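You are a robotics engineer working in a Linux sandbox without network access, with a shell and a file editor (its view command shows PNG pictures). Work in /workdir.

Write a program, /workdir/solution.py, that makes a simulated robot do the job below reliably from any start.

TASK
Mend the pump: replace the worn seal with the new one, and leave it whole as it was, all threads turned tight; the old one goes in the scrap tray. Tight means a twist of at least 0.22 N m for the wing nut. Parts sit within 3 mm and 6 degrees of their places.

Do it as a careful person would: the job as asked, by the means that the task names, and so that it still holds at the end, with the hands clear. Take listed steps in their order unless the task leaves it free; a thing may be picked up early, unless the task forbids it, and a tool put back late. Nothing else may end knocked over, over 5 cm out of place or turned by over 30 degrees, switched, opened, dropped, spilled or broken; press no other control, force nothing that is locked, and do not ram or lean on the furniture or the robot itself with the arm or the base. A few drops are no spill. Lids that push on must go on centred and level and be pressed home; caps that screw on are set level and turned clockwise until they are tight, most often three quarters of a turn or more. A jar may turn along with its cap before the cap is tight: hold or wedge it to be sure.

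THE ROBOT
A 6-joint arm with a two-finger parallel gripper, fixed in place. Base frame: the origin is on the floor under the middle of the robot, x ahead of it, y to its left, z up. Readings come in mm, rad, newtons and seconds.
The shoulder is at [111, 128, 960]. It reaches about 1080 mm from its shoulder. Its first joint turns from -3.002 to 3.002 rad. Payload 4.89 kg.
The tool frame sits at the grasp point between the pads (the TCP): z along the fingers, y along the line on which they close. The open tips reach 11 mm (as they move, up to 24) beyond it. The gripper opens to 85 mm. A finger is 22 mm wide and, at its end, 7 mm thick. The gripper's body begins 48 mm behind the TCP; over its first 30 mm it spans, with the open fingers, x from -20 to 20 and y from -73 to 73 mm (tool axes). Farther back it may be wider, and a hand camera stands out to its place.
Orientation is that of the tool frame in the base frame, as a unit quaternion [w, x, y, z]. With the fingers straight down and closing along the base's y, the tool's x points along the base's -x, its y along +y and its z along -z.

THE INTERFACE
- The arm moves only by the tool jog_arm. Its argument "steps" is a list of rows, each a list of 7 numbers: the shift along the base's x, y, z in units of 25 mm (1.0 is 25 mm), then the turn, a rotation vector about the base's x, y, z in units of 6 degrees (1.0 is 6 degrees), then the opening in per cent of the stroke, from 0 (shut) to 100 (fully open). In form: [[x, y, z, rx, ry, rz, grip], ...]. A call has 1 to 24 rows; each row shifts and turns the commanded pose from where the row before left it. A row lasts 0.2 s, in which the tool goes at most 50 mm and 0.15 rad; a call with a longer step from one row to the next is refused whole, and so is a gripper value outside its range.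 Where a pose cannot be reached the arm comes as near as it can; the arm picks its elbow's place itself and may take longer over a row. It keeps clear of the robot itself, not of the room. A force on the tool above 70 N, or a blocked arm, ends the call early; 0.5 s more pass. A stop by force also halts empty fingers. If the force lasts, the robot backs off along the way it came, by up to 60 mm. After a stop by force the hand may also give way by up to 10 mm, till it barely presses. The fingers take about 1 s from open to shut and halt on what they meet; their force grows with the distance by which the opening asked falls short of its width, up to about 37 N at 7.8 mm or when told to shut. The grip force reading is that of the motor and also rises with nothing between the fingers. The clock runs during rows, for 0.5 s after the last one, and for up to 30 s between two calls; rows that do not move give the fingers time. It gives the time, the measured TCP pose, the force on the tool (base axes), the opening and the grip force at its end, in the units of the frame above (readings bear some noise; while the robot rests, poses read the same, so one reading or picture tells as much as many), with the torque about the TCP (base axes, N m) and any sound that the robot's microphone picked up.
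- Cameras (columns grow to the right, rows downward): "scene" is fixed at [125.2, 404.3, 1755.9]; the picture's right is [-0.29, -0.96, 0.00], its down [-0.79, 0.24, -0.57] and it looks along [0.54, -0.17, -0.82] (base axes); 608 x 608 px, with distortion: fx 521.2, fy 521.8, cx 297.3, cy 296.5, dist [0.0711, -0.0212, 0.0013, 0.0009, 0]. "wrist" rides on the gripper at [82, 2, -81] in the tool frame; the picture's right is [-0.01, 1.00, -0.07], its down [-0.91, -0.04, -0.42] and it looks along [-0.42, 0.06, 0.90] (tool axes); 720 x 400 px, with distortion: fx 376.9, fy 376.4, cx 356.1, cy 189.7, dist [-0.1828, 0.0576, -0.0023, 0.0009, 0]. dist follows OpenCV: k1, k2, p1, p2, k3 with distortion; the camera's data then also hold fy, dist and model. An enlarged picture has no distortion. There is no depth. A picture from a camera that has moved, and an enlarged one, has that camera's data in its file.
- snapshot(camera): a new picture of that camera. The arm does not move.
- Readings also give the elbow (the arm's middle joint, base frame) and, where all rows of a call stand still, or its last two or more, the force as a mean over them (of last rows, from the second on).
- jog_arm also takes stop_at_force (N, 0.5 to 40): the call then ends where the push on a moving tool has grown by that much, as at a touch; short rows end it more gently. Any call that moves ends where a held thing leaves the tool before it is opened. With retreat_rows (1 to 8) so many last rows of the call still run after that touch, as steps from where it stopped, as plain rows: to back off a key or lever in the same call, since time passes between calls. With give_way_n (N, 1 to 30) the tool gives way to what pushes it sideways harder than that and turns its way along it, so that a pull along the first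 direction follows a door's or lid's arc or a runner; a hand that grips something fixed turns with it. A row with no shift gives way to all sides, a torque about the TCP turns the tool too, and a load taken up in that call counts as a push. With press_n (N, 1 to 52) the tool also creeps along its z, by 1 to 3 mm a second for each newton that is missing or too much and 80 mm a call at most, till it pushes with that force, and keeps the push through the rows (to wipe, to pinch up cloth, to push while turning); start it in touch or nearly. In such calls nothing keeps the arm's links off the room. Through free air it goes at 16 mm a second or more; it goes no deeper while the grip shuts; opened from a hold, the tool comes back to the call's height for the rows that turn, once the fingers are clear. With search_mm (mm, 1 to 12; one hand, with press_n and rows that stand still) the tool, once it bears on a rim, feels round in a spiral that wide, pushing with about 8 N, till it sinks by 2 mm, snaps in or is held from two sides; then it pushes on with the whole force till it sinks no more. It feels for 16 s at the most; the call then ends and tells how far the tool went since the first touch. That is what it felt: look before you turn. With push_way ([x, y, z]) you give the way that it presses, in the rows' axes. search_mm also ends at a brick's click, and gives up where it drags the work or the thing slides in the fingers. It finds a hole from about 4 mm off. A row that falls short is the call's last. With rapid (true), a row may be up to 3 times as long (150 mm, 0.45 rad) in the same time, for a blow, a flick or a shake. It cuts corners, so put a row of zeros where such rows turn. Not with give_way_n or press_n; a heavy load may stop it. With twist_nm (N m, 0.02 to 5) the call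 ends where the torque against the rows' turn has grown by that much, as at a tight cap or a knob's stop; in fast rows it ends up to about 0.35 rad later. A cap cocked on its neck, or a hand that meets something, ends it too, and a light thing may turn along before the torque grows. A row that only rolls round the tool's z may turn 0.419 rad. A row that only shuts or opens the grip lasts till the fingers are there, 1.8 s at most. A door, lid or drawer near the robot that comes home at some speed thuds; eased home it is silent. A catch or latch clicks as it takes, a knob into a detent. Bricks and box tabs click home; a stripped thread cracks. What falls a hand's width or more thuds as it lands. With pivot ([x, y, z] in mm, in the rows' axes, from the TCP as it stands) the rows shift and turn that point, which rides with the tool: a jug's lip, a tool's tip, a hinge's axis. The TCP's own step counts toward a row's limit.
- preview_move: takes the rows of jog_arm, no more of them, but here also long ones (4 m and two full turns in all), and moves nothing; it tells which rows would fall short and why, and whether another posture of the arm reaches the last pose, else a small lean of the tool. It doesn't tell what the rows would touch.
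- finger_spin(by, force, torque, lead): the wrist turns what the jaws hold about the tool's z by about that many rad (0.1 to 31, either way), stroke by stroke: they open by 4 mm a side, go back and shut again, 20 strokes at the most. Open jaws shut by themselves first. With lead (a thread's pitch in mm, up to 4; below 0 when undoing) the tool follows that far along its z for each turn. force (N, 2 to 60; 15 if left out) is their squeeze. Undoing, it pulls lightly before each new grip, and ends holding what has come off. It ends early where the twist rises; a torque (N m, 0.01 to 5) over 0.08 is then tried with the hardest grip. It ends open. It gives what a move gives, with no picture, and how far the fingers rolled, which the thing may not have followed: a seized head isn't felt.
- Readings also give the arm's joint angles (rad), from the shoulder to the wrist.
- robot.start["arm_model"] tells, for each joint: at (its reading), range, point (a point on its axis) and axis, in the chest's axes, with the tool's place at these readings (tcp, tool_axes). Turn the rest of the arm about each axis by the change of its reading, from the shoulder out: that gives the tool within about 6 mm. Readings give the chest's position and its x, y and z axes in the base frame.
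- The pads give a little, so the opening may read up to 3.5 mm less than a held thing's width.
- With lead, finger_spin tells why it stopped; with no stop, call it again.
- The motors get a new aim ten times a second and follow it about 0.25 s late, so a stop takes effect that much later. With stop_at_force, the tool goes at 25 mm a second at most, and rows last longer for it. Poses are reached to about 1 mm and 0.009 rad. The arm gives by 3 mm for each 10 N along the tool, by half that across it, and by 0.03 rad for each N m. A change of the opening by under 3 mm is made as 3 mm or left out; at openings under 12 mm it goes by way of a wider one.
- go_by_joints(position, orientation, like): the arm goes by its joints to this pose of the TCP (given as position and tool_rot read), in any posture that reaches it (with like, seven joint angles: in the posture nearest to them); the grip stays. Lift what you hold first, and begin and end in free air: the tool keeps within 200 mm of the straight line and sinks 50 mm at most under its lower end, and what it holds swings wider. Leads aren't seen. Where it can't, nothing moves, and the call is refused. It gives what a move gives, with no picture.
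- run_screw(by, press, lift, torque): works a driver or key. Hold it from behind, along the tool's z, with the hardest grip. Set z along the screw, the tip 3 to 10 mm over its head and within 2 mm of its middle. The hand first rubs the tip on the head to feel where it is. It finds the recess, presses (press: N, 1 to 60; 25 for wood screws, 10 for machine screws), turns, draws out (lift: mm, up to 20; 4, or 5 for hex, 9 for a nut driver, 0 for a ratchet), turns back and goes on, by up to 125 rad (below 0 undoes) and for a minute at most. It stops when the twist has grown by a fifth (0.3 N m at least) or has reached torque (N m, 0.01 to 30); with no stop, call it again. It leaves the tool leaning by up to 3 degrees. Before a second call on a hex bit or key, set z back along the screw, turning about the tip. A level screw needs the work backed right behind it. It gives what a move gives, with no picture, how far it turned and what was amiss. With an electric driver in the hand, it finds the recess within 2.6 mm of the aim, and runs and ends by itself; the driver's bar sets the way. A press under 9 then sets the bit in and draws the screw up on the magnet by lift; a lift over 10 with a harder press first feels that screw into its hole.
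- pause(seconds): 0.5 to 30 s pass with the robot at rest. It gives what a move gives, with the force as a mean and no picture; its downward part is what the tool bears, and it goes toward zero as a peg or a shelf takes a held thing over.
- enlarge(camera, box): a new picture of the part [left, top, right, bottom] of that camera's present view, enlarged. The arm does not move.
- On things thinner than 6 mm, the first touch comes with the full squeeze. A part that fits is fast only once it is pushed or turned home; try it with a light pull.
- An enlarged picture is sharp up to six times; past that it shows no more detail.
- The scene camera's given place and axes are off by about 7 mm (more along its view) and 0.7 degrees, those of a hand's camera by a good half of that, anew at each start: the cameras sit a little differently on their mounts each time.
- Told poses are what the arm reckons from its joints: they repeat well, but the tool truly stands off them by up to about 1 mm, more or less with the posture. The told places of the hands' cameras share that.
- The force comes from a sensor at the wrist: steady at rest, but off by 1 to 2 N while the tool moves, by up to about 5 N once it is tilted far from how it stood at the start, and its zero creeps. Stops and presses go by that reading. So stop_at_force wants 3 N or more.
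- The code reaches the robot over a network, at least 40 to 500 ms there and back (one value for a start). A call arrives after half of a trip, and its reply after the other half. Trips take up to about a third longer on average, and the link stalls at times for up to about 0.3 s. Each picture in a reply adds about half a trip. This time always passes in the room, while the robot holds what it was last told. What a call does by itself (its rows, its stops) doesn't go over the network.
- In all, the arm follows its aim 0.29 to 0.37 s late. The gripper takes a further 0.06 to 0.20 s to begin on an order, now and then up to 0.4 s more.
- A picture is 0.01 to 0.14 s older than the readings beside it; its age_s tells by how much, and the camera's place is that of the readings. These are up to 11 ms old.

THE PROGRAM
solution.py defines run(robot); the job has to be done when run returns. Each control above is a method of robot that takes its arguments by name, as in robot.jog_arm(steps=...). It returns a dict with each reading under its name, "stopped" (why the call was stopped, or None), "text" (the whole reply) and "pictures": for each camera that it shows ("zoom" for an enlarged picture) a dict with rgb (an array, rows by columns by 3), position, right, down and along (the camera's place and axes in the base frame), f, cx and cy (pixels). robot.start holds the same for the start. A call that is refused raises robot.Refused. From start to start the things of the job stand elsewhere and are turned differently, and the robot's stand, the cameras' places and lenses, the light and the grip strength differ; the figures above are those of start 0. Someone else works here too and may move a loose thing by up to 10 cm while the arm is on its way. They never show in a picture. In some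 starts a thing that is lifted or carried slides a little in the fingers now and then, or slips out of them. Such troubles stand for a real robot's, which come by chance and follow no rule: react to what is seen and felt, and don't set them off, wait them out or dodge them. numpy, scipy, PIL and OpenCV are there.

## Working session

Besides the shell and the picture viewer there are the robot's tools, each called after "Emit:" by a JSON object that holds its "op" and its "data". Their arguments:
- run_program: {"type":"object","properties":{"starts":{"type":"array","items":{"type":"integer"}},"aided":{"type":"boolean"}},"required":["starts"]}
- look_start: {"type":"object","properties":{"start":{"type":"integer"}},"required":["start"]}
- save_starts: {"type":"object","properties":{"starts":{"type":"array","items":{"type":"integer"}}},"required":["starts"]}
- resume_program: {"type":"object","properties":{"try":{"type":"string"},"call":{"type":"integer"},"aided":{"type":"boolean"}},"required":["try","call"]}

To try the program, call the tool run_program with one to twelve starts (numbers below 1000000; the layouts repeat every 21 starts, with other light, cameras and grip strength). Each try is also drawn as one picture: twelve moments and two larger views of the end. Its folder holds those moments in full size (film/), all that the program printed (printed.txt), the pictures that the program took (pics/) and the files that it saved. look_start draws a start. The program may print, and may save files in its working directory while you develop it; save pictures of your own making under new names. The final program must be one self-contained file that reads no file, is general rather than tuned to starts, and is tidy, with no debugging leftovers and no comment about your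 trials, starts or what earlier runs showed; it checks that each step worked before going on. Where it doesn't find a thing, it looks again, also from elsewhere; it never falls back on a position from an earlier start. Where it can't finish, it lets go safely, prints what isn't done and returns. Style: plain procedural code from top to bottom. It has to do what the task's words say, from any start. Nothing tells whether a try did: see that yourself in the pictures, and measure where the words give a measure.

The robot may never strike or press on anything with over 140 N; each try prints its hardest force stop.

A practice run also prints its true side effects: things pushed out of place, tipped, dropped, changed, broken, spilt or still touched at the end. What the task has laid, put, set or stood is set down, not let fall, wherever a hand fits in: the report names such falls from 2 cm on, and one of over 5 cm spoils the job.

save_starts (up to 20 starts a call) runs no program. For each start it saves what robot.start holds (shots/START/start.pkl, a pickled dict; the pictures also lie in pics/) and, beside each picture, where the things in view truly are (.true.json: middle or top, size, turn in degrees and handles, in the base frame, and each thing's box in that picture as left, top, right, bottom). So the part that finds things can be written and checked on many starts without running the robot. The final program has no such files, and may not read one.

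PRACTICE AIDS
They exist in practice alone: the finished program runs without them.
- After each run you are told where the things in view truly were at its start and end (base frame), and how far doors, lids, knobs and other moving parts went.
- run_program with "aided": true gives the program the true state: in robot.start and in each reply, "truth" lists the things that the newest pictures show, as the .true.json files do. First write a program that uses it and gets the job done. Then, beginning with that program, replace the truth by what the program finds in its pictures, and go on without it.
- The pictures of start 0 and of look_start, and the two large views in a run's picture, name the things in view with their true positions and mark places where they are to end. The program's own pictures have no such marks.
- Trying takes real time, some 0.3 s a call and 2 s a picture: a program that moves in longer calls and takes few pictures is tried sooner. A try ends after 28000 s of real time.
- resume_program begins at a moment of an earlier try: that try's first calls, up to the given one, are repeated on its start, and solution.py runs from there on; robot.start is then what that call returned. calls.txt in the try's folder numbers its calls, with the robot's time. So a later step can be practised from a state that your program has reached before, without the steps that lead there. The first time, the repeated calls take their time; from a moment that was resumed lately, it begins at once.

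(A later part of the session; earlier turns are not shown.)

```bash
cd /workdir && cat src/g_handle.py
```

```text
# ---------------------------------------------------------------- seeing parts

def picture_of(part, pose, margin):
    return close_up(pose[:3] + 0.6 * part["height"] * axes_of(pose)[:, 2], part["radius"] + margin)


def all_turns(shape, pose, count):
    """The pose at evenly spread turns, as far as they make the shape look different."""
    return [turned(pose, shape["repeat"] * (i / count - 0.5)) for i in range(count if shape["repeat"] else 1)]


def others(part, places=("pump", "table", "tray")):
    return [other for other in work["parts"].values() if other["place"] in places and other["name"] != part["name"]]


def standing_pose(part, view, pose, reach):
    """The best match for the part on its foot within reach mm of this pose."""
    shape, taken = part["shape"], [other["pose"] for other in others(part)]
    if reach > 5:
        pose = search([view], shape, all_turns(shape, pose, 12), reach, 0.8, taken)
        pose = search([view], shape, all_turns(shape, pose, 48), 0.5, 0.5)
    else:
        pose = search([view], shape, [pose], reach, 0.6)
    return fit([view], shape, pose, [2, 2, 0, 0, 0, 0.2, 0], 1.3)


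def lying_pose(part, view, place, reach, side):
    """The best match for the part on that side within reach mm of this place."""
    (tilt, height, rolls), scale = side, part["pose"][6]
    guesses = [np.array([*(place - 0.45 * part["height"] * np.sin(tilt) * heading(way) + height * scale * UP),
                         *(tilt * heading(way + TURN / 4))[:2], way + TURN / 4 + roll, scale])
               for roll in rolls for way in np.arange(0, TURN, TURN / 36)]
    pose = search([view], part["shape"], guesses, reach, 1, [other["pose"] for other in others(part)])
    return fit([view], part["shape"], pose, [2, 2, 1, 0.2, 0.2, 0.2, 0], 2)


def recognise(part, reach):
    """Looks for the part standing within reach mm of where it is thought to be, and corrects its pose."""
    view = picture_of(part, part["pose"], reach + 4)
    pose = standing_pose(part, view, part["pose"], reach)
    if support([view], part["shape"], pose) < 0.4:
        return False
    part["pose"] = pose
    return True


def recognise_fallen(part, place, reach):
    """Looks for the part, any way up, within reach mm of a place on some surface, and notes its pose."""
    shape, upright = part["shape"], np.array([*place, 0, 0, 0, part["pose"][6]])
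    view, least = picture_of(part, upright, reach + 4), 0.5 if shape["sides"] else 0.35
    pose = standing_pose(part, view, upright, reach)
    if certainty(view, shape, pose) < least:
        pose = max((lying_pose(part, view, place, reach, side) for side in shape["sides"]),
                   key=lambda pose: certainty(view, shape, pose), default=pose)
    if certainty(view, shape, pose) < least:
        return False
    part["pose"], part["floor"] = pose, place[2]
    return True


def lies(part):
    return np.hypot(*part["pose"][3:5]) > 0.8


def find_on_pump(part):
    """Looks for the part anywhere along its shaft or stud, and notes its pose."""
    shape, seat, entry = part["shape"], seat_of(part), entry_of(part)
    views = [picture_of(part, raised(seat, entry / 2), 4 + entry / 2)]
    poses = all_turns(shape, seat, 18) if shape is NUT else [seat]
    guesses = [raised(pose, height) for height in np.arange(-1, entry + 1) for pose in poses]
    pose = fit(views, shape, search(views, shape, guesses, 0, 0.8), [0.05, 0.05, 2, 0, 0, 0.1, 0], 1.2)
    if support(views, shape, pose, 0.7) < 0.45:
        return False
    part["pose"], part["place"] = pose if shape is NUT or pose[2] > seat[2] + 3 else seat, "pump"
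    return True


def obstacles(but):
    """Upright cylinders (x, y, top, radius) round the pump, the parts on the table and what the fingers have felt."""
    pump = work["pump"]
    pieces = [((0, 0, 121), 71), ((52, 0, 105), 36), ((0, 0, 176), 52), ((0, 0, INLET_TOP), 21), ((-65, 0, 166), 21)]
    pieces += [(stud + 199 * UP, 18) for stud in STUDS]
    found = [(*placed(pump, top), radius * pump[6]) for top, radius in pieces]
    found += [(*(part["pose"][:3] + part["height"] * UP), part["radius"]) for part in others(but, ("table", "tray"))]
    return np.array(found + but["felt"])


def spot_strays(part, view, last):
    """Places where this view shows something of the part's size that is not accounted for, the likeliest first."""
    level = work["table"] + part["height"] / 2
    rgb, seen = from_above(view, level)
    for x, y, top, radius in obstacles(part):
        for share in np.linspace(0, max(top - level, 0) / (view["eye"][2] - level), 8):
            seen &= apart(GRID + share * (view["eye"] - GRID), np.array([x, y])) > 0.85 * radius
    size = min(part["radius"], 55)
    change = np.log((rgb + 10) / (cv2.medianBlur(rgb.astype(np.uint8), 2 * int(2 * size / CELL) + 1) + 10.0))
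    odd = np.clip(np.abs(change.mean(2)) + 2 * np.ptp(change, axis=2) - 0.2, 0, 0.6) * (seen & work["bench"])
    likely = (0.25 + 0.75 * ring_mean(work["bare"], 0, size)) / (1 + apart(GRID, last) / 400)
    places = peaks(ring_mean(odd, 0, size) * likely * seen, 10, size + 12, 0.025)
    return [place + (work["tray"][2] if apart(place, work["tray"]) < 52 else work["table"]) * UP for place in places]


def places_to_look(part, last):
    """Moves the hand about and yields the places in its sight, each with a reach, where a lost part may be."""
    arm["opening"] = FULL_OPENING
    deck = SEAT["nut"] if work["parts"]["casing"]["place"] == "pump" else SEAT["casing"]
    tried = []
    for view in itertools.chain(look_round(last), sweep(680, 0)):
        places = [place for place in spot_strays(part, view, last) if sum(apart(place, old) < 12 for old in tried) < 2]
        tried += places[:4]
        for place in places[:4]:
            yield place, 8 + part["radius"] / 2
        if part["shape"]["sides"] and max(apart(last, work["pump"]), apart(arm["position"], work["pump"]) - 60) < 110:
            yield placed(work["pump"], deck * UP), 60


def find_again(part):
    """Looks for a part that fell or was moved: on its shaft or stud if it was lost there, then round about."""
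    last = part["pose"].copy()
    if apart(last, seat_of(part)) < 12:
        look_at_pump()
        if find_on_pump(part):
            return
    if not any(recognise_fallen(part, place, reach) for place, reach in places_to_look(part, last)):
        part["pose"], work["pump lost"] = last, True
        raise RuntimeError(f"the {part['name']} was not found")
    part["place"] = "table"


# ---------------------------------------------------------------- handling parts

CRAMPED = 1000


def awkwardness(position, axes, part):
    """A cost for a hand pose by the table: over CRAMPED if it may brush something, infinite if it cannot be."""
    stretch, normal, _ = arm_plane(position, axes[:, 2])
    roll = roll_of(position, axes)
    # A hand that leans far across the forearm would meet it.
    if stretch > REACH or abs(roll) > ROLL_LIMIT or axes[:, 2] @ normal < -0.5:
        return np.inf
    centres, radii = arm_balls(position, axes)
    things, heights = obstacles(part), centres[:, 2] - radii - work["table"]
    beside, over = apart(centres[:, None], things) - things[:, 3], centres[:, None, 2] - things[:, 2]
    room = (np.hypot(beside.clip(0), over.clip(0)).min(1) - radii).min()
    if room < -8 or heights[radii > 21].min() < 2:
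        return np.inf
    room = min(room, heights[radii > 21].min())
    low = cells_of(centres[(heights < 150) & (radii > 40) & (apart(centres, position) > 60)])
    over_things = np.sum(work["bench"][low] & ~work["bare"][low])
    inward = max(axes[:, 2] @ np.cross(UP, normal), 0)
    return (CRAMPED * (room < 2) + 4 * max(25 - room, 0) + 20 * over_things + 5 * abs(roll)
            + 60 * np.arccos(min(-axes[2, 2], 1)) + 300 * inward)


def hand_for(part, pose):
    """The hand pose that puts the held part at this pose."""
    offset, axes = part["hold"]
    hand = axes_of(pose) @ axes.T
    return pose[:3] - hand @ offset, hand


def pose_from(foot, axes, scale):
    lean = np.cross(UP, axes[:, 2])
    tilt = lean * np.arctan2(np.linalg.norm(lean), axes[2, 2]) / max(np.linalg.norm(lean), 1e-9)
    level = rot(-tilt) @ axes
    return np.array([*foot, *tilt[:2], np.arctan2(level[1, 0], level[0, 0]), scale])


def held_pose(part):
    offset, axes = part["hold"]
    return pose_from(arm["position"] + arm["axes"] @ offset, arm["axes"] @ axes, part["pose"][6])


def note_hold(part, pose):
    part["hold"] = (pose[:3] - arm["position"]) @ arm["axes"], arm["axes"].T @ axes_of(pose)
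    part["place"], part["felt"] = "hand", []


def gripping(part):
    return 0.7 * part["width"] < arm["width"] < part["width"] + 4


def slid_pose(part, views, shape):
    """The best match for a held part that may have slid and swung in the fingers."""
    pose = held_pose(part)
    pads = pose[:3] + (part["tips"] + 5) * axes_of(pose)[:, 2]
    swings = [rot(angle * arm["axes"][:, 1]) for angle in np.arange(-4, 5) * 0.07]
    guesses = [pose_from(pads + swing @ (pose[:3] - pads) - drop * UP, swing @ axes_of(pose), pose[6])
               for swing in swings for drop in (0, 3, 6)]
    return fit(views, shape, search(views, shape, guesses, 6, 0.6), [1, 1, 2, 0.05, 0.05, 0.1, 0], 1.2)


def look_in_hand(part, just_gripped=False):
    """Measures how the part sits in the fingers. False if it cannot be made out."""
    pose, shape = held_pose(part), part["shape"]
    views = [picture_of(part, pose, 9)]
    if shape is SEAL:
        squash = min((arm["width"] + 0.5) / part["width"], 1)
        shape = dict(shape, edges=shape["edges"] * [1, squash, 1, 1, squash, 1])
    guesses = [turned(pose, yaw) for yaw in (np.arange(-5, 6) * 0.09 if shape is NUT else [0])]
    pose = fit(views, shape, search(views, shape, guesses, 1.5, 0.3), [0.3, 0.3, 0.05, 0.01, 0.01, 0.1, 0], 0.8)
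    match = support(views, shape, pose)
    if just_gripped:
        part["match"] = match
    elif match < 0.7 * part["match"]:
        slid = slid_pose(part, views, shape)
        match, pose = max((match, pose), (support(views, shape, slid), slid), key=lambda trial: trial[0])
    if match > 0.35:
        note_hold(part, pose)
    return match > 0.35


def require_square(part):
    """Makes sure that the part sits straight enough in the fingers to be fitted; a nut also has to turn true."""
    offset, axes = part["hold"]
    aside, tilt = (1.5, 0.06) if part["shape"] is NUT else (7, 0.16)
    if np.hypot(*offset[:2]) > aside + tilt * part["tips"] or np.hypot(*axes[:2, 2]) > tilt or not gripping(part):
        raise RuntimeError(f"the {part['name']} sits askew in the fingers")


def open_width(part):
    return part["width"] + (17 if part["shape"] is NUT else 14)


def release(part, place):
    part["place"] = place
    set_opening(min(max(open_width(part), arm["width"] + 12), FULL_OPENING))


def grip_at(part, axes):
    """The hand pose with these axes that grips the part; a leaning hand keeps its lower corner as high."""
    lean = np.hypot(*axes[:2, 2])
    tips = part["pose"][:3] + (part["tips"] + 11 * abs(axes[2, 0])) * UP + 4 * lean * axes[:, 2] * [1, 1, 0]
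    return tips - tip_depth(part["width"]) * axes[:, 2], axes


def grip_on_table(part, limit=CRAMPED):
    """The best hand pose for a part on the table, upright if that can be, else leaning. None if there is no room."""
    yaws = part["pose"][5] + np.arange(0, TURN, np.pi if part["shape"]["repeat"] else TURN / 72)
    for leans in ([0], np.arange(-1.15, 1.16, 0.05)):
        grips = [grip_at(part, pointing_down(yaw) @ rot([0, lean, 0])) for yaw in yaws for lean in leans]
        costs = [awkwardness(*grip, part) for grip in grips]
        if min(costs) < limit:
            return grips[int(np.argmin(costs))]
    return None


def require_seen(part, seen):
    if not seen:
        part["place"] = "lost"
        raise RuntimeError(f"the {part['name']} is not where it was")


def come_down(part, position, axes):
    """Lowers the open fingers toward a part; where they meet something, the next try keeps away."""
    if touches(position, axes, 5, 8):
        tips = [arm["position"] + axes @ [0, side * (arm["width"] / 2 + 8), tip_depth(arm["width"])] for side in (1, -1)]
        part["felt"] += [(*tip, 0) for tip in tips]
        raise RuntimeError(f"the fingers met something beside the {part['name']}")


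def grasp(part, axes):
    """Comes down round the part, looks at it once more and shuts the fingers, which centre it between them."""
    position = grip_at(part, axes)[0]
    arm["opening"] = open_width(part)
    move(position + (part["height"] - part["tips"] + 6) * UP, axes)
    come_down(part, position, axes)
    require_seen(part, recognise(part, 3))
    settle(*grip_at(part, axes), 0.5)
    set_opening(0)
    require_seen(part, gripping(part))
    pose = part["pose"].copy()
    pose[:3] -= arm["axes"][:, 1] * ((pose[:3] - arm["position"]) @ arm["axes"][:, 1])
    if not part["shape"]["repeat"]:
        pose[5] = np.arctan2(arm["axes"][1, 1], arm["axes"][0, 1]) + TURN / 4
    note_hold(part, pose)
    look_in_hand(part, just_gripped=True)


def pick_up(part):
    position, axes = grip_on_table(part)
    arm["opening"] = max(open_width(part), 45)
    travel(position + 50 * UP, axes)
    require_seen(part, recognise(part, 14))
    position, axes = grip_on_table(part) or grip_at(part, axes)
    if np.linalg.norm(rotvec(axes @ arm["axes"].T)) > 0.7:
        travel(position + 50 * UP, axes)
    grasp(part, axes)
    rise(20, pace=10)


def free_spot(part):
    """A pose on the bare table for the held part, near the pump and away from the edge, with room for the arm."""
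    room = ndimage.distance_transform_edt(work["bare"]) * CELL
    room = np.minimum(room, apart(GRID, work["tray"]) - 80)
    for x, y, _, radius in obstacles(part):
        room = np.minimum(room, apart(GRID, np.array([x, y])) - radius)
    room -= part["radius"]
    edge = ndimage.distance_transform_edt(work["bench"]) * CELL
    cost = apart(GRID, work["pump"]) - 4 * np.minimum(room, 45) - 2 * np.minimum(edge, 140)
    usable = (room > 22 + 10 * lies(part)) & (apart(GRID, work["pump"]) > 140 + 60 * lies(part))
    usable &= np.abs(apart(GRID, SHOULDER) - 665) < 200 - 30 * lies(part)
    best = np.inf, None
    for place in peaks(np.where(usable, -cost, -1e4), 150, 24, -1e4):
        if cost[cells_of(place)] > best[0]:
            break
        for yaw in np.arange(0, TURN, TURN / 24):
            pose = np.array([*place[:2], work["table"], 0, 0, yaw, part["pose"][6]])
            effort = awkwardness(*hand_for(part, pose), part)
            if effort < CRAMPED and cost[cells_of(place)] + 2 * effort < best[0]:
                best = cost[cells_of(place)] + 2 * effort, pose
    if best[1] is None:
        raise RuntimeError(f"there is no room to put the {part['name']} down")
    return best[1]


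def carry(part, pose):
    travel(*hand_for(part, pose), hanging=part["hold"][0][2])


def set_down(part, pose):
    """Stands the held part at this pose, feeling for the surface before letting go."""
    carry(part, raised(pose, 40))
    look_in_hand(part)
    if not (touches(*hand_for(part, raised(pose, 6)), 5, 6) or touches(*hand_for(part, raised(pose, -7)), 1.5, 4.5)):
        work["bare"] &= apart(GRID, pose) > 60
        raise RuntimeError(f"no surface was felt under the {part['name']}")
    if held_pose(part)[2] > pose[2] + 10:
        work["bare"] &= apart(GRID, pose) > 60
        raise RuntimeError(f"something is in the way of the {part['name']}")
    part["pose"] = np.array([*held_pose(part)[:2], pose[2], 0, 0, *held_pose(part)[5:]])
    release(part, "table")
    rise(35, pace=20)


def park(part):
    set_down(part, free_spot(part))


def under(part):
    """The point of the surface under the middle of a part, however it lies."""
    middle = part["pose"][:3] + 0.45 * part["height"] * axes_of(part["pose"])[:, 2]
    return np.append(middle[:2], part["floor"] if lies(part) else part["pose"][2])


def tipping_grip(part):
    """The upright hand pose across a part on its side that leaves its foot standing out from the fingers."""
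    tilt, way = np.hypot(*part["pose"][3:5]), np.arctan2(-part["pose"][3], part["pose"][4])
    tips = under(part) + max(0.5 * part["height"], 8) * np.sin(tilt) * heading(way)
    return tips + tip_depth(2 * part["radius"]) * UP, pointing_down(way)


def rearrange(part):
    """Takes a part that cannot be gripped properly to a free spot, if possible tipping it back onto its foot."""
    tipping = lies(part) and awkwardness(*tipping_grip(part), part) < CRAMPED
    lump = dict(part, shape={"repeat": 0}, pose=np.array([*under(part), 0, 0, 0, part["pose"][6]]))
    grip = tipping_grip(part) if tipping else grip_on_table(lump) or grip_on_table(lump, np.inf)
    if not grip:
        raise RuntimeError(f"the {part['name']} cannot be reached")
    position, axes = grip
    arm["opening"] = max(open_width(part), 48)
    travel(np.append(position[:2], work["top"] + 47), axes)
    come_down(part, position + 40 * UP, axes)
    require_seen(part, recognise_fallen(part, under(part), 12))
    position, lump["pose"][:3] = position + under(part) - lump["pose"][:3], under(part)
    come_down(part, position + 6 * UP, axes)
    if touches(position - 10 * lies(part) * UP, axes, 1.5, 5):
        rise(2.5)
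    set_opening(0)
    require_seen(part, arm["width"] > 2)
    note_hold(part, lump["pose"])
    part["match"] = 0
    if tipping and lies(part):
        # From its side a part is tipped until it drops onto its foot; a nut on its wings first goes onto its side.
        lean = 1.2 if np.hypot(*part["pose"][3:5]) < 1.83 else 0.55
        part["hold"] = part["hold"][0] - [apart(part["pose"], under(part)), 0, 0], rot([0, -lean, 0]) @ part["hold"][1]
    rise(30, pace=10)
    park(part)
    part["place"] = "lost"
```

```bash
cd /workdir && cat build.sh; sh build.sh; wc -l src/*.py solution.py; cat src/a_core.py src/b_shapes.py src/c_vision.py
```

```text
cd /workdir; cat src/[a-y]_*.py src/z_dev.py $@ > solution.py; python3 -c "import ast;ast.parse(open('solution.py').read())"; python3 -m pyflakes solution.py 2>/dev/null | grep -v redefinition
    81 src/a_core.py
    38 src/b_shapes.py
   192 src/c_vision.py
   196 src/d_motion.py
   118 src/e_survey.py
   225 src/f_find.py
   382 src/g_handle.py
   324 src/h_job.py
    90 src/z_dev.py
  1646 solution.py
  3292 total
"""Replaces the shaft seal of a pool pump. Units are mm, rad, N and N m, in the robot's base frame."""
import itertools

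import cv2
import numpy as np
from scipy import ndimage
from scipy.spatial.transform import Rotation

UP = np.array([0.0, 0.0, 1.0])
TURN = 2 * np.pi

# What is known of the arm (readings, commanded pose, camera error) and of the work.
arm = {"bias": np.zeros(6)}
work = {}


# ---------------------------------------------------------------- geometry

def unit(v):
    return np.asarray(v, float) / np.linalg.norm(v, axis=-1, keepdims=True)


def rot(vector):
    return Rotation.from_rotvec(vector).as_matrix()


def rotvec(matrix):
    return Rotation.from_matrix(matrix).as_rotvec()


def heading(angle):
    return np.stack([np.cos(angle), np.sin(angle), np.zeros_like(angle)], -1)


def wrap(angle, period=TURN):
    return (angle + period / 2) % period - period / 2


def apart(a, b):
    return np.hypot(a[..., 0] - b[..., 0], a[..., 1] - b[..., 1])


def axes_of(pose):
    """A part's pose is [x, y, z of its foot, tilt about x, tilt about y, yaw, scale]."""
    return rot([pose[3], pose[4], 0]) @ rot(UP * pose[5])


def placed(pose, points):
    return pose[:3] + pose[6] * np.asarray(points, float) @ axes_of(pose).T


def tip_depth(width):
    """How far the finger tips reach beyond the TCP at this opening."""
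    return np.sqrt(57.15 ** 2 - (width / 2 - 6.3) ** 2) - 33.05


# ---------------------------------------------------------------- shapes

def circle(radius, z, centre=(0, 0, 0), count=None):
    """Edge samples: each row is a point and the edge's direction there."""
    count = count or int(12 * np.sqrt(radius))
    angles = (np.arange(count) + 0.5) * TURN / count
    return np.hstack([centre + radius * heading(angles) + z * UP, heading(angles + TURN / 4)])


def line(corners, spacing=1.5):
    rows = []
    for a, b in zip(np.array(corners[:-1], float), np.array(corners[1:], float)):
        count = max(1, round(np.linalg.norm(b - a) / spacing))
        rows += [[*(a + (b - a) * (i + 0.5) / count), *unit(b - a)] for i in range(count)]
    return np.array(rows)


def rectangle(length, width, z, spacing):
    return line([(i * length / 2, j * width / 2, z) for i, j in ((1, 1), (-1, 1), (-1, -1), (1, -1), (1, 1))], spacing)


def tube(inner, outer, low, high, centre=(0, 0, 0)):
    """An upright solid that hides the edges behind it."""
    return centre[0], centre[1], inner, outer, low, high


# The parts at scale 1, each about its own foot. The pump's x points at the stud opposite the spout.
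STUDS = 60.3 * heading(np.arange(3) * TURN / 3)
SEAT = {"seal": 124.3, "spring": 138.6, "impeller": 152.9, "casing": 121.0, "nut": 176.0}
SHAFT_TOP, STUD_TOP, INLET_TOP = 172.0, 185.0, 204.0
WING = [(5.3, 11), (9.2, 19.3), (11, 20.7), (14.5, 20.7), (16.6, 19), (17.3, 16), (16, 7), (7.5, 2.5)]
SPOUT = [(np.cos(a), np.sin(a)) for a in np.linspace(0, np.pi, 9)]
SHAFT = [(4, 4.1), (-4, 4.1), (-5.5, 2), (-5.9, 0), (-5.5, -2), (-4, -4.1), (4, -4.1), (5.5, -2), (5.9, 0),
         (5.5, 2), (4, 4.1)]

# A shape looks the same again after a turn by its "repeat"; rings have none.
# "sides" are the ways (tilt, height of the foot, rolls) in which it can lie when it has fallen over.
NUT = {"edges": np.vstack([circle(7.35, 11), circle(3.35, 11), circle(7.35, 0)]
                          + [line([(i * x, y, z) for x, z in WING], 2) for i in (1, -1) for y in (1.8, -1.8)]),
       "solids": [tube(3.35, 7.35, 0, 10.8)]
       + [tube(0, 1.9, x / 2, min(2 * x, 20), (i * x, 0)) for i in (1, -1) for x in range(7, 17, 2)],
       "repeat": np.pi, "sides": [(1.57, 7.35, (-0.3, 0, 0.3)), (2.09, 11.9, (0,)), (3.14, 20.7, (0,))]}
CASING = {"edges": np.vstack([circle(51.45, 52.3), circle(49.4, 54.9), circle(20.85, 82.05), circle(14.3, 83)]
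                             + [circle(radius, 55, stud) for stud in STUDS for radius in (9.9, 3.9)]
                             + [line([(x, 15.5 * c, 27 + 15.5 * s) for c, s in SPOUT], 3) for x in (-68, -78)]),
          "solids": [tube(0, 51.45, 0, 52), tube(14.3, 20.85, 50, 82)] + [tube(3.9, 9.9, 0, 54.8, stud) for stud in STUDS],
          "repeat": TURN / 3, "sides": []}
IMPELLER = {"edges": np.vstack([circle(40.8, 2.8), circle(12.45, 20.2), rectangle(12.7, 8.9, 20.9, 0.7)]),
            "solids": [tube(0, 12.45, 0, 20)], "repeat": np.pi, "sides": []}
SPRING = {"edges": np.vstack([circle(13.55, 14.3), circle(6.6, 14.3), circle(13.55, 0)]),
          "solids": [tube(6.6, 13.55, 0, 14.1)], "repeat": 0, "sides": [(1.57, 13.55, (0,))]}
SEAL = {"edges": np.vstack([circle(14.4, 14.3), circle(7.3, 14.3), circle(14.4, 0)]),
        "solids": [tube(7.3, 14.4, 0, 14.1)], "repeat": 0, "sides": [(1.57, 14.4, (0,))]}
BARE_STUD = {"edges": np.vstack([circle(9.9, 0), circle(3.9, 0), circle(2.1, 9)]), "solids": [tube(0, 3.2, 0, 8.5)]}
WHOLE_PUMP = {"edges": np.vstack([circle(70.6, 120), circle(51.45, 173.3), circle(49.4, 175.9),
                                  circle(20.85, 203.05), circle(14.3, INLET_TOP)]),
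              "solids": [tube(0, 51.45, 121, 173), tube(14.3, 20.85, 170, 203), tube(0, 17, 132, 165, (-65, 0))]
              + [tube(0, 9, 121, 190, stud) for stud in STUDS]}
PIN_TOPS = {"edges": np.vstack([line([(x, y, SHAFT_TOP) for x, y in SHAFT], 1.2)]
                               + [circle(2.1, STUD_TOP, stud) for stud in STUDS]), "solids": []}
OPEN_PUMP = {"edges": np.vstack([circle(70.6, 120), circle(40.7, 124.2), circle(45.35, 123.1), PIN_TOPS["edges"]]),
             "solids": [tube(0, 14, 121, 150)] + [tube(0, 3, 121, 184, stud) for stud in STUDS]}


# ---------------------------------------------------------------- vision

def make_view(picture, position, axes, width):
    """A picture without distortion, its edge strengths and the hand's state when it was taken."""
    rgb, f, centre = np.asarray(picture["rgb"], np.uint8), picture["f"], np.array([picture["cx"], picture["cy"]])
    valid = np.ones(rgb.shape[:2], np.uint8)
    if picture.get("dist") is not None:
        lens = np.array([[f, 0, centre[0]], [0, picture.get("fy", f), centre[1]], [0, 0, 1]])
        centre = centre + [60, 30]
        ideal = np.array([[f, 0, centre[0]], [0, f, centre[1]], [0, 0, 1]])
        maps = cv2.initUndistortRectifyMap(lens, np.array(picture["dist"], float), None, ideal,
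                                           (rgb.shape[1] + 120, rgb.shape[0] + 60), cv2.CV_32FC1)
        rgb = cv2.remap(rgb, *maps, cv2.INTER_LINEAR, borderMode=cv2.BORDER_REPLICATE)
        valid = cv2.remap(valid, *maps, cv2.INTER_NEAREST)
    tone = np.log(rgb.astype(np.float32) + 25)
    return {"rgb": rgb, "valid": valid, "tone": tone, "slopes": slopes(tone, 1.1), "f": f, "centre": centre,
            "eye": np.array(picture["position"], float),
            "axes": np.array([picture["right"], picture["down"], picture["along"]], float),
            "hand": (position, axes, width)}


def slopes(tone, blur):
    smooth = cv2.GaussianBlur(tone, (0, 0), blur)
    return cv2.Scharr(smooth, -1, 1, 0, scale=1 / 32), cv2.Scharr(smooth, -1, 0, 1, scale=1 / 32)


def camera(view, bias=None):
    bias = arm["bias"] if bias is None else bias
    return view["eye"] + bias[:3] @ view["axes"], rot(bias[3:]) @ view["axes"]


def project(view, points, bias=None):
    eye, axes = camera(view, bias)
    local = (points - eye) @ axes.T
    return view["centre"] + view["f"] * local[..., :2] / np.maximum(local[..., 2:], 1)


def cast(view, pixel, z):
    """The point at height z that a pixel shows."""
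    eye, axes = camera(view)
    ray = np.append((pixel - view["centre"]) / view["f"], 1) @ axes
    return eye + ray * (z - eye[2]) / ray[2]


def pixels_per_mm(view, point):
    return view["f"] / max((point - view["eye"]) @ view["axes"][2], 30)


def sample(image, pixels):
    pixels = np.clip(pixels, -1e4, 1e4).astype(np.float32)
    return cv2.remap(image, pixels[..., 0], pixels[..., 1], cv2.INTER_LINEAR)


def in_sight(view, points):
    """Which points are inside the picture and not behind the fingers."""
    position, axes, width = view["hand"]
    eye, local = (camera(view)[0] - position) @ axes, (points - position) @ axes
    pixels = np.clip(np.round(project(view, points)), -1, view["valid"].shape[::-1]).astype(int) + 1
    seen = np.pad(view["valid"], 1)[pixels[..., 1], pixels[..., 0]] > 0
    for x in (-12, -6, 0, 6, 12):
        share = (eye[0] - x) / np.maximum(eye[0] - local[..., 0], 1e-3)
        crossing = eye + (local - eye) * share[..., None]
        outward, back = np.abs(crossing[..., 1]) - width / 2, tip_depth(width) + 1 - crossing[..., 2]
        seen &= ~((share < 1.03) & (back > 0) & (outward > -0.7) & (outward < 10 + 0.8 * back))
    return seen


def visible_edges(view, shape, pose):
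    """The shape's edge samples that neither the hand nor the shape itself hides."""
    points = shape["edges"][:, :3]
    eye = (camera(view)[0] - pose[:3]) @ axes_of(pose) / pose[6]
    steps = points[:, None] + unit(eye - points)[:, None] * np.geomspace(1.5, 150, 40)[:, None]
    seen = in_sight(view, placed(pose, points))
    for x, y, inner, outer, low, high in shape["solids"]:
        radius = np.hypot(steps[..., 0] - x, steps[..., 1] - y)
        inside = (radius >= inner + 0.2 * (inner > 0)) & (radius < outer - 0.2)
        seen &= ~(inside & (steps[..., 2] > low) & (steps[..., 2] < high)).any(1)
    return shape["edges"][seen]


def edge_pixels(view, edges, pose, bias=None):
    """Where edge samples lie in the picture, and the edges' normals there."""
    pixels = project(view, placed(pose, edges[:, :3]), bias)
    along = project(view, placed(pose, edges[:, :3] + 0.1 * edges[:, 3:]), bias) - pixels
    return pixels, unit(along[:, ::-1] * [1, -1] + 1e-9)


def nearest_edges(view, pixels, normals, reach):
    """Offset along each normal to the best edge within reach, and that edge's strength."""
    offsets = np.arange(-np.ceil(reach) - 0.5, np.ceil(reach) + 0.6, 0.5)
    spots = pixels[:, None] + normals[:, None] * offsets[:, None]
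    across = sum(sample(slope, spots) * normals[:, None, i, None] for i, slope in enumerate(view["slopes"]))
    strength = np.sqrt((across ** 2).mean(2))
    before, middle, after = strength[:, :-2], strength[:, 1:-1], strength[:, 2:]
    merit = (middle > before) * (middle >= after) * middle / (middle + 0.04)
    best = np.arange(len(pixels)), (merit * np.exp(-(offsets[1:-1] / reach) ** 2)).argmax(1)
    bend = np.minimum(before[best] + after[best] - 2 * middle[best], -1e-9)
    fine = np.clip(0.25 * (before[best] - after[best]) / bend, -0.25, 0.25)
    return offsets[1:-1][best[1]] + fine, middle[best] * (merit[best] > 0)


def fit(views, shape, pose, doubt, slack, bias_doubt=np.zeros(6)):
    """Pulls the shape onto the pictures' edges from up to slack mm off.

    doubt is how uncertain each number of the pose is (0 keeps it). With bias_doubt the error of the
    camera's mounting is solved for as well, and kept.
    """
    start, doubt = np.concatenate([pose, arm["bias"]]), np.concatenate([doubt, bias_doubt])
    state, free = start.copy(), np.flatnonzero(doubt)
    for step, share in enumerate((1, 1, 0.7, 0.5, 0.35, 0.25, 0.15, 0.1, 0, 0)):
        if step % 4 == 0:
            shown = [(view, visible_edges(view, shape, state[:7])) for view in views]
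        normal, pull = np.eye(len(free)), (start - state)[free] / doubt[free]
        for view, edges in shown:
            if not len(edges):
                continue
            scale = pixels_per_mm(view, placed(state[:7], edges[:, :3].mean(0)))
            reach = max(slack * share * scale, 0.3 * scale, 2)
            pixels, normals = edge_pixels(view, edges, state[:7], state[7:])
            offset, strength = nearest_edges(view, pixels, normals, reach)
            weight = strength ** 2 / (strength ** 2 + 0.02 ** 2) / (1 + (4 * offset / reach) ** 2) / (reach / 2)
            columns = []
            for i in free:
                nudged = state + 1e-3 * doubt * (np.arange(13) == i)
                moved = project(view, placed(nudged[:7], edges[:, :3]), nudged[7:]) - pixels
                columns.append(1e3 * (moved * normals).sum(1))
            weighted = np.array(columns) * weight
            normal += weighted @ np.transpose(columns)
            pull += weighted @ offset
        state[free] += np.linalg.solve(normal, pull) * doubt[free]
    arm["bias"] = state[7:]
    return state[:7]


def edge_hits(view, shape, pose, tolerance):
    """For the shape's visible edge samples: whether the picture has an edge that near, its pixel, and the normal."""
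    edges = visible_edges(view, shape, pose)
    if not len(edges):
        return np.zeros(1, bool), np.zeros((1, 2)), np.ones((1, 2))
    reach = max(tolerance * pixels_per_mm(view, placed(pose, edges[:, :3].mean(0))), 1)
    pixels, normals = edge_pixels(view, edges, pose)
    offset, strength = nearest_edges(view, pixels, normals, 2 * reach)
    return (np.abs(offset) < reach) & (strength > 0.015), pixels + offset[:, None] * normals, normals


def support(views, shape, pose, tolerance=0.5):
    """The share of the shape's visible edges that the pictures really show."""
    hits = np.concatenate([edge_hits(view, shape, pose, tolerance)[0] for view in views])
    return hits.sum() / max(len(hits), 0.3 * len(shape["edges"]))


def certainty(view, shape, pose):
    """A stricter support, which print and rims do not pass: edges must run the right way, in every direction."""
    hits, pixels, normals = edge_hits(view, shape, pose, 0.5)
    slope = np.stack([sample(image, pixels[None])[0] for image in view["slopes"]], -1)
    hits &= ((slope @ normals[..., None]) ** 2).sum((1, 2)) > 0.8 * (slope ** 2).sum((1, 2))
    weights = (heading(np.arange(4) * np.pi / 4)[:, :2] @ normals.T) ** 4 + 1e-9
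    return (weights @ hits / weights.sum(1)).min() * min(1, len(hits) / (0.3 * len(shape["edges"])))


def edge_maps(view, shrink):
    """How much of an edge there is at each pixel of the shrunken picture, for eight directions."""
    small = cv2.resize(view["tone"], None, fx=shrink, fy=shrink, interpolation=cv2.INTER_AREA)
    along_x, along_y = slopes(small, 0.8)
    maps = np.array([np.sqrt(((np.cos(a) * along_x + np.sin(a) * along_y) ** 2).mean(2))
                     for a in np.arange(8, dtype=np.float32) * np.pi / 8])
    maps = np.maximum(maps - np.roll(maps, 4, 0), 0)
    return np.pad(maps / (maps + 0.04), ((0, 0), (1, 1), (1, 1)))


def search(views, shape, guesses, reach, step, taken=()):
    """Slides each guessed pose level by up to reach mm, but not to places that are taken; gives the best match."""
    span = np.arange(-int(reach / step), int(reach / step) + 1) * step
    shifts = np.stack(np.meshgrid(span, span, [0.0], indexing="ij"), -1).reshape(-1, 3)
    scores = np.zeros((len(guesses), len(shifts)))
    for view in views:
        shrink = min(1.0, 1.2 / step / pixels_per_mm(view, placed(guesses[0], shape["edges"][:, :3].mean(0))))
        maps = edge_maps(view, shrink)
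        for score, guess in zip(scores, guesses):
            edges = visible_edges(view, shape, guess)
            edges = edges[::1 + len(edges) // 120]
            normals = edge_pixels(view, edges, guess)[1]
            ways = np.round(np.arctan2(normals[:, 1], normals[:, 0]) * 8 / np.pi).astype(int) % 8
            for point, way in zip(placed(guess, edges[:, :3]), ways):
                column, row = ((project(view, point + shifts) + 0.5) * shrink + 1).astype(int).T
                score += maps[way, row.clip(0, maps.shape[1] - 1), column.clip(0, maps.shape[2] - 1)] / len(edges)
    for place in taken:
        scores[:, apart(np.mean(guesses, 0)[:3] + shifts, place) < 9] = -1
    which, where = np.unravel_index(scores.argmax(), scores.shape)
    return guesses[which] + np.append(shifts[where], np.zeros(4))
```

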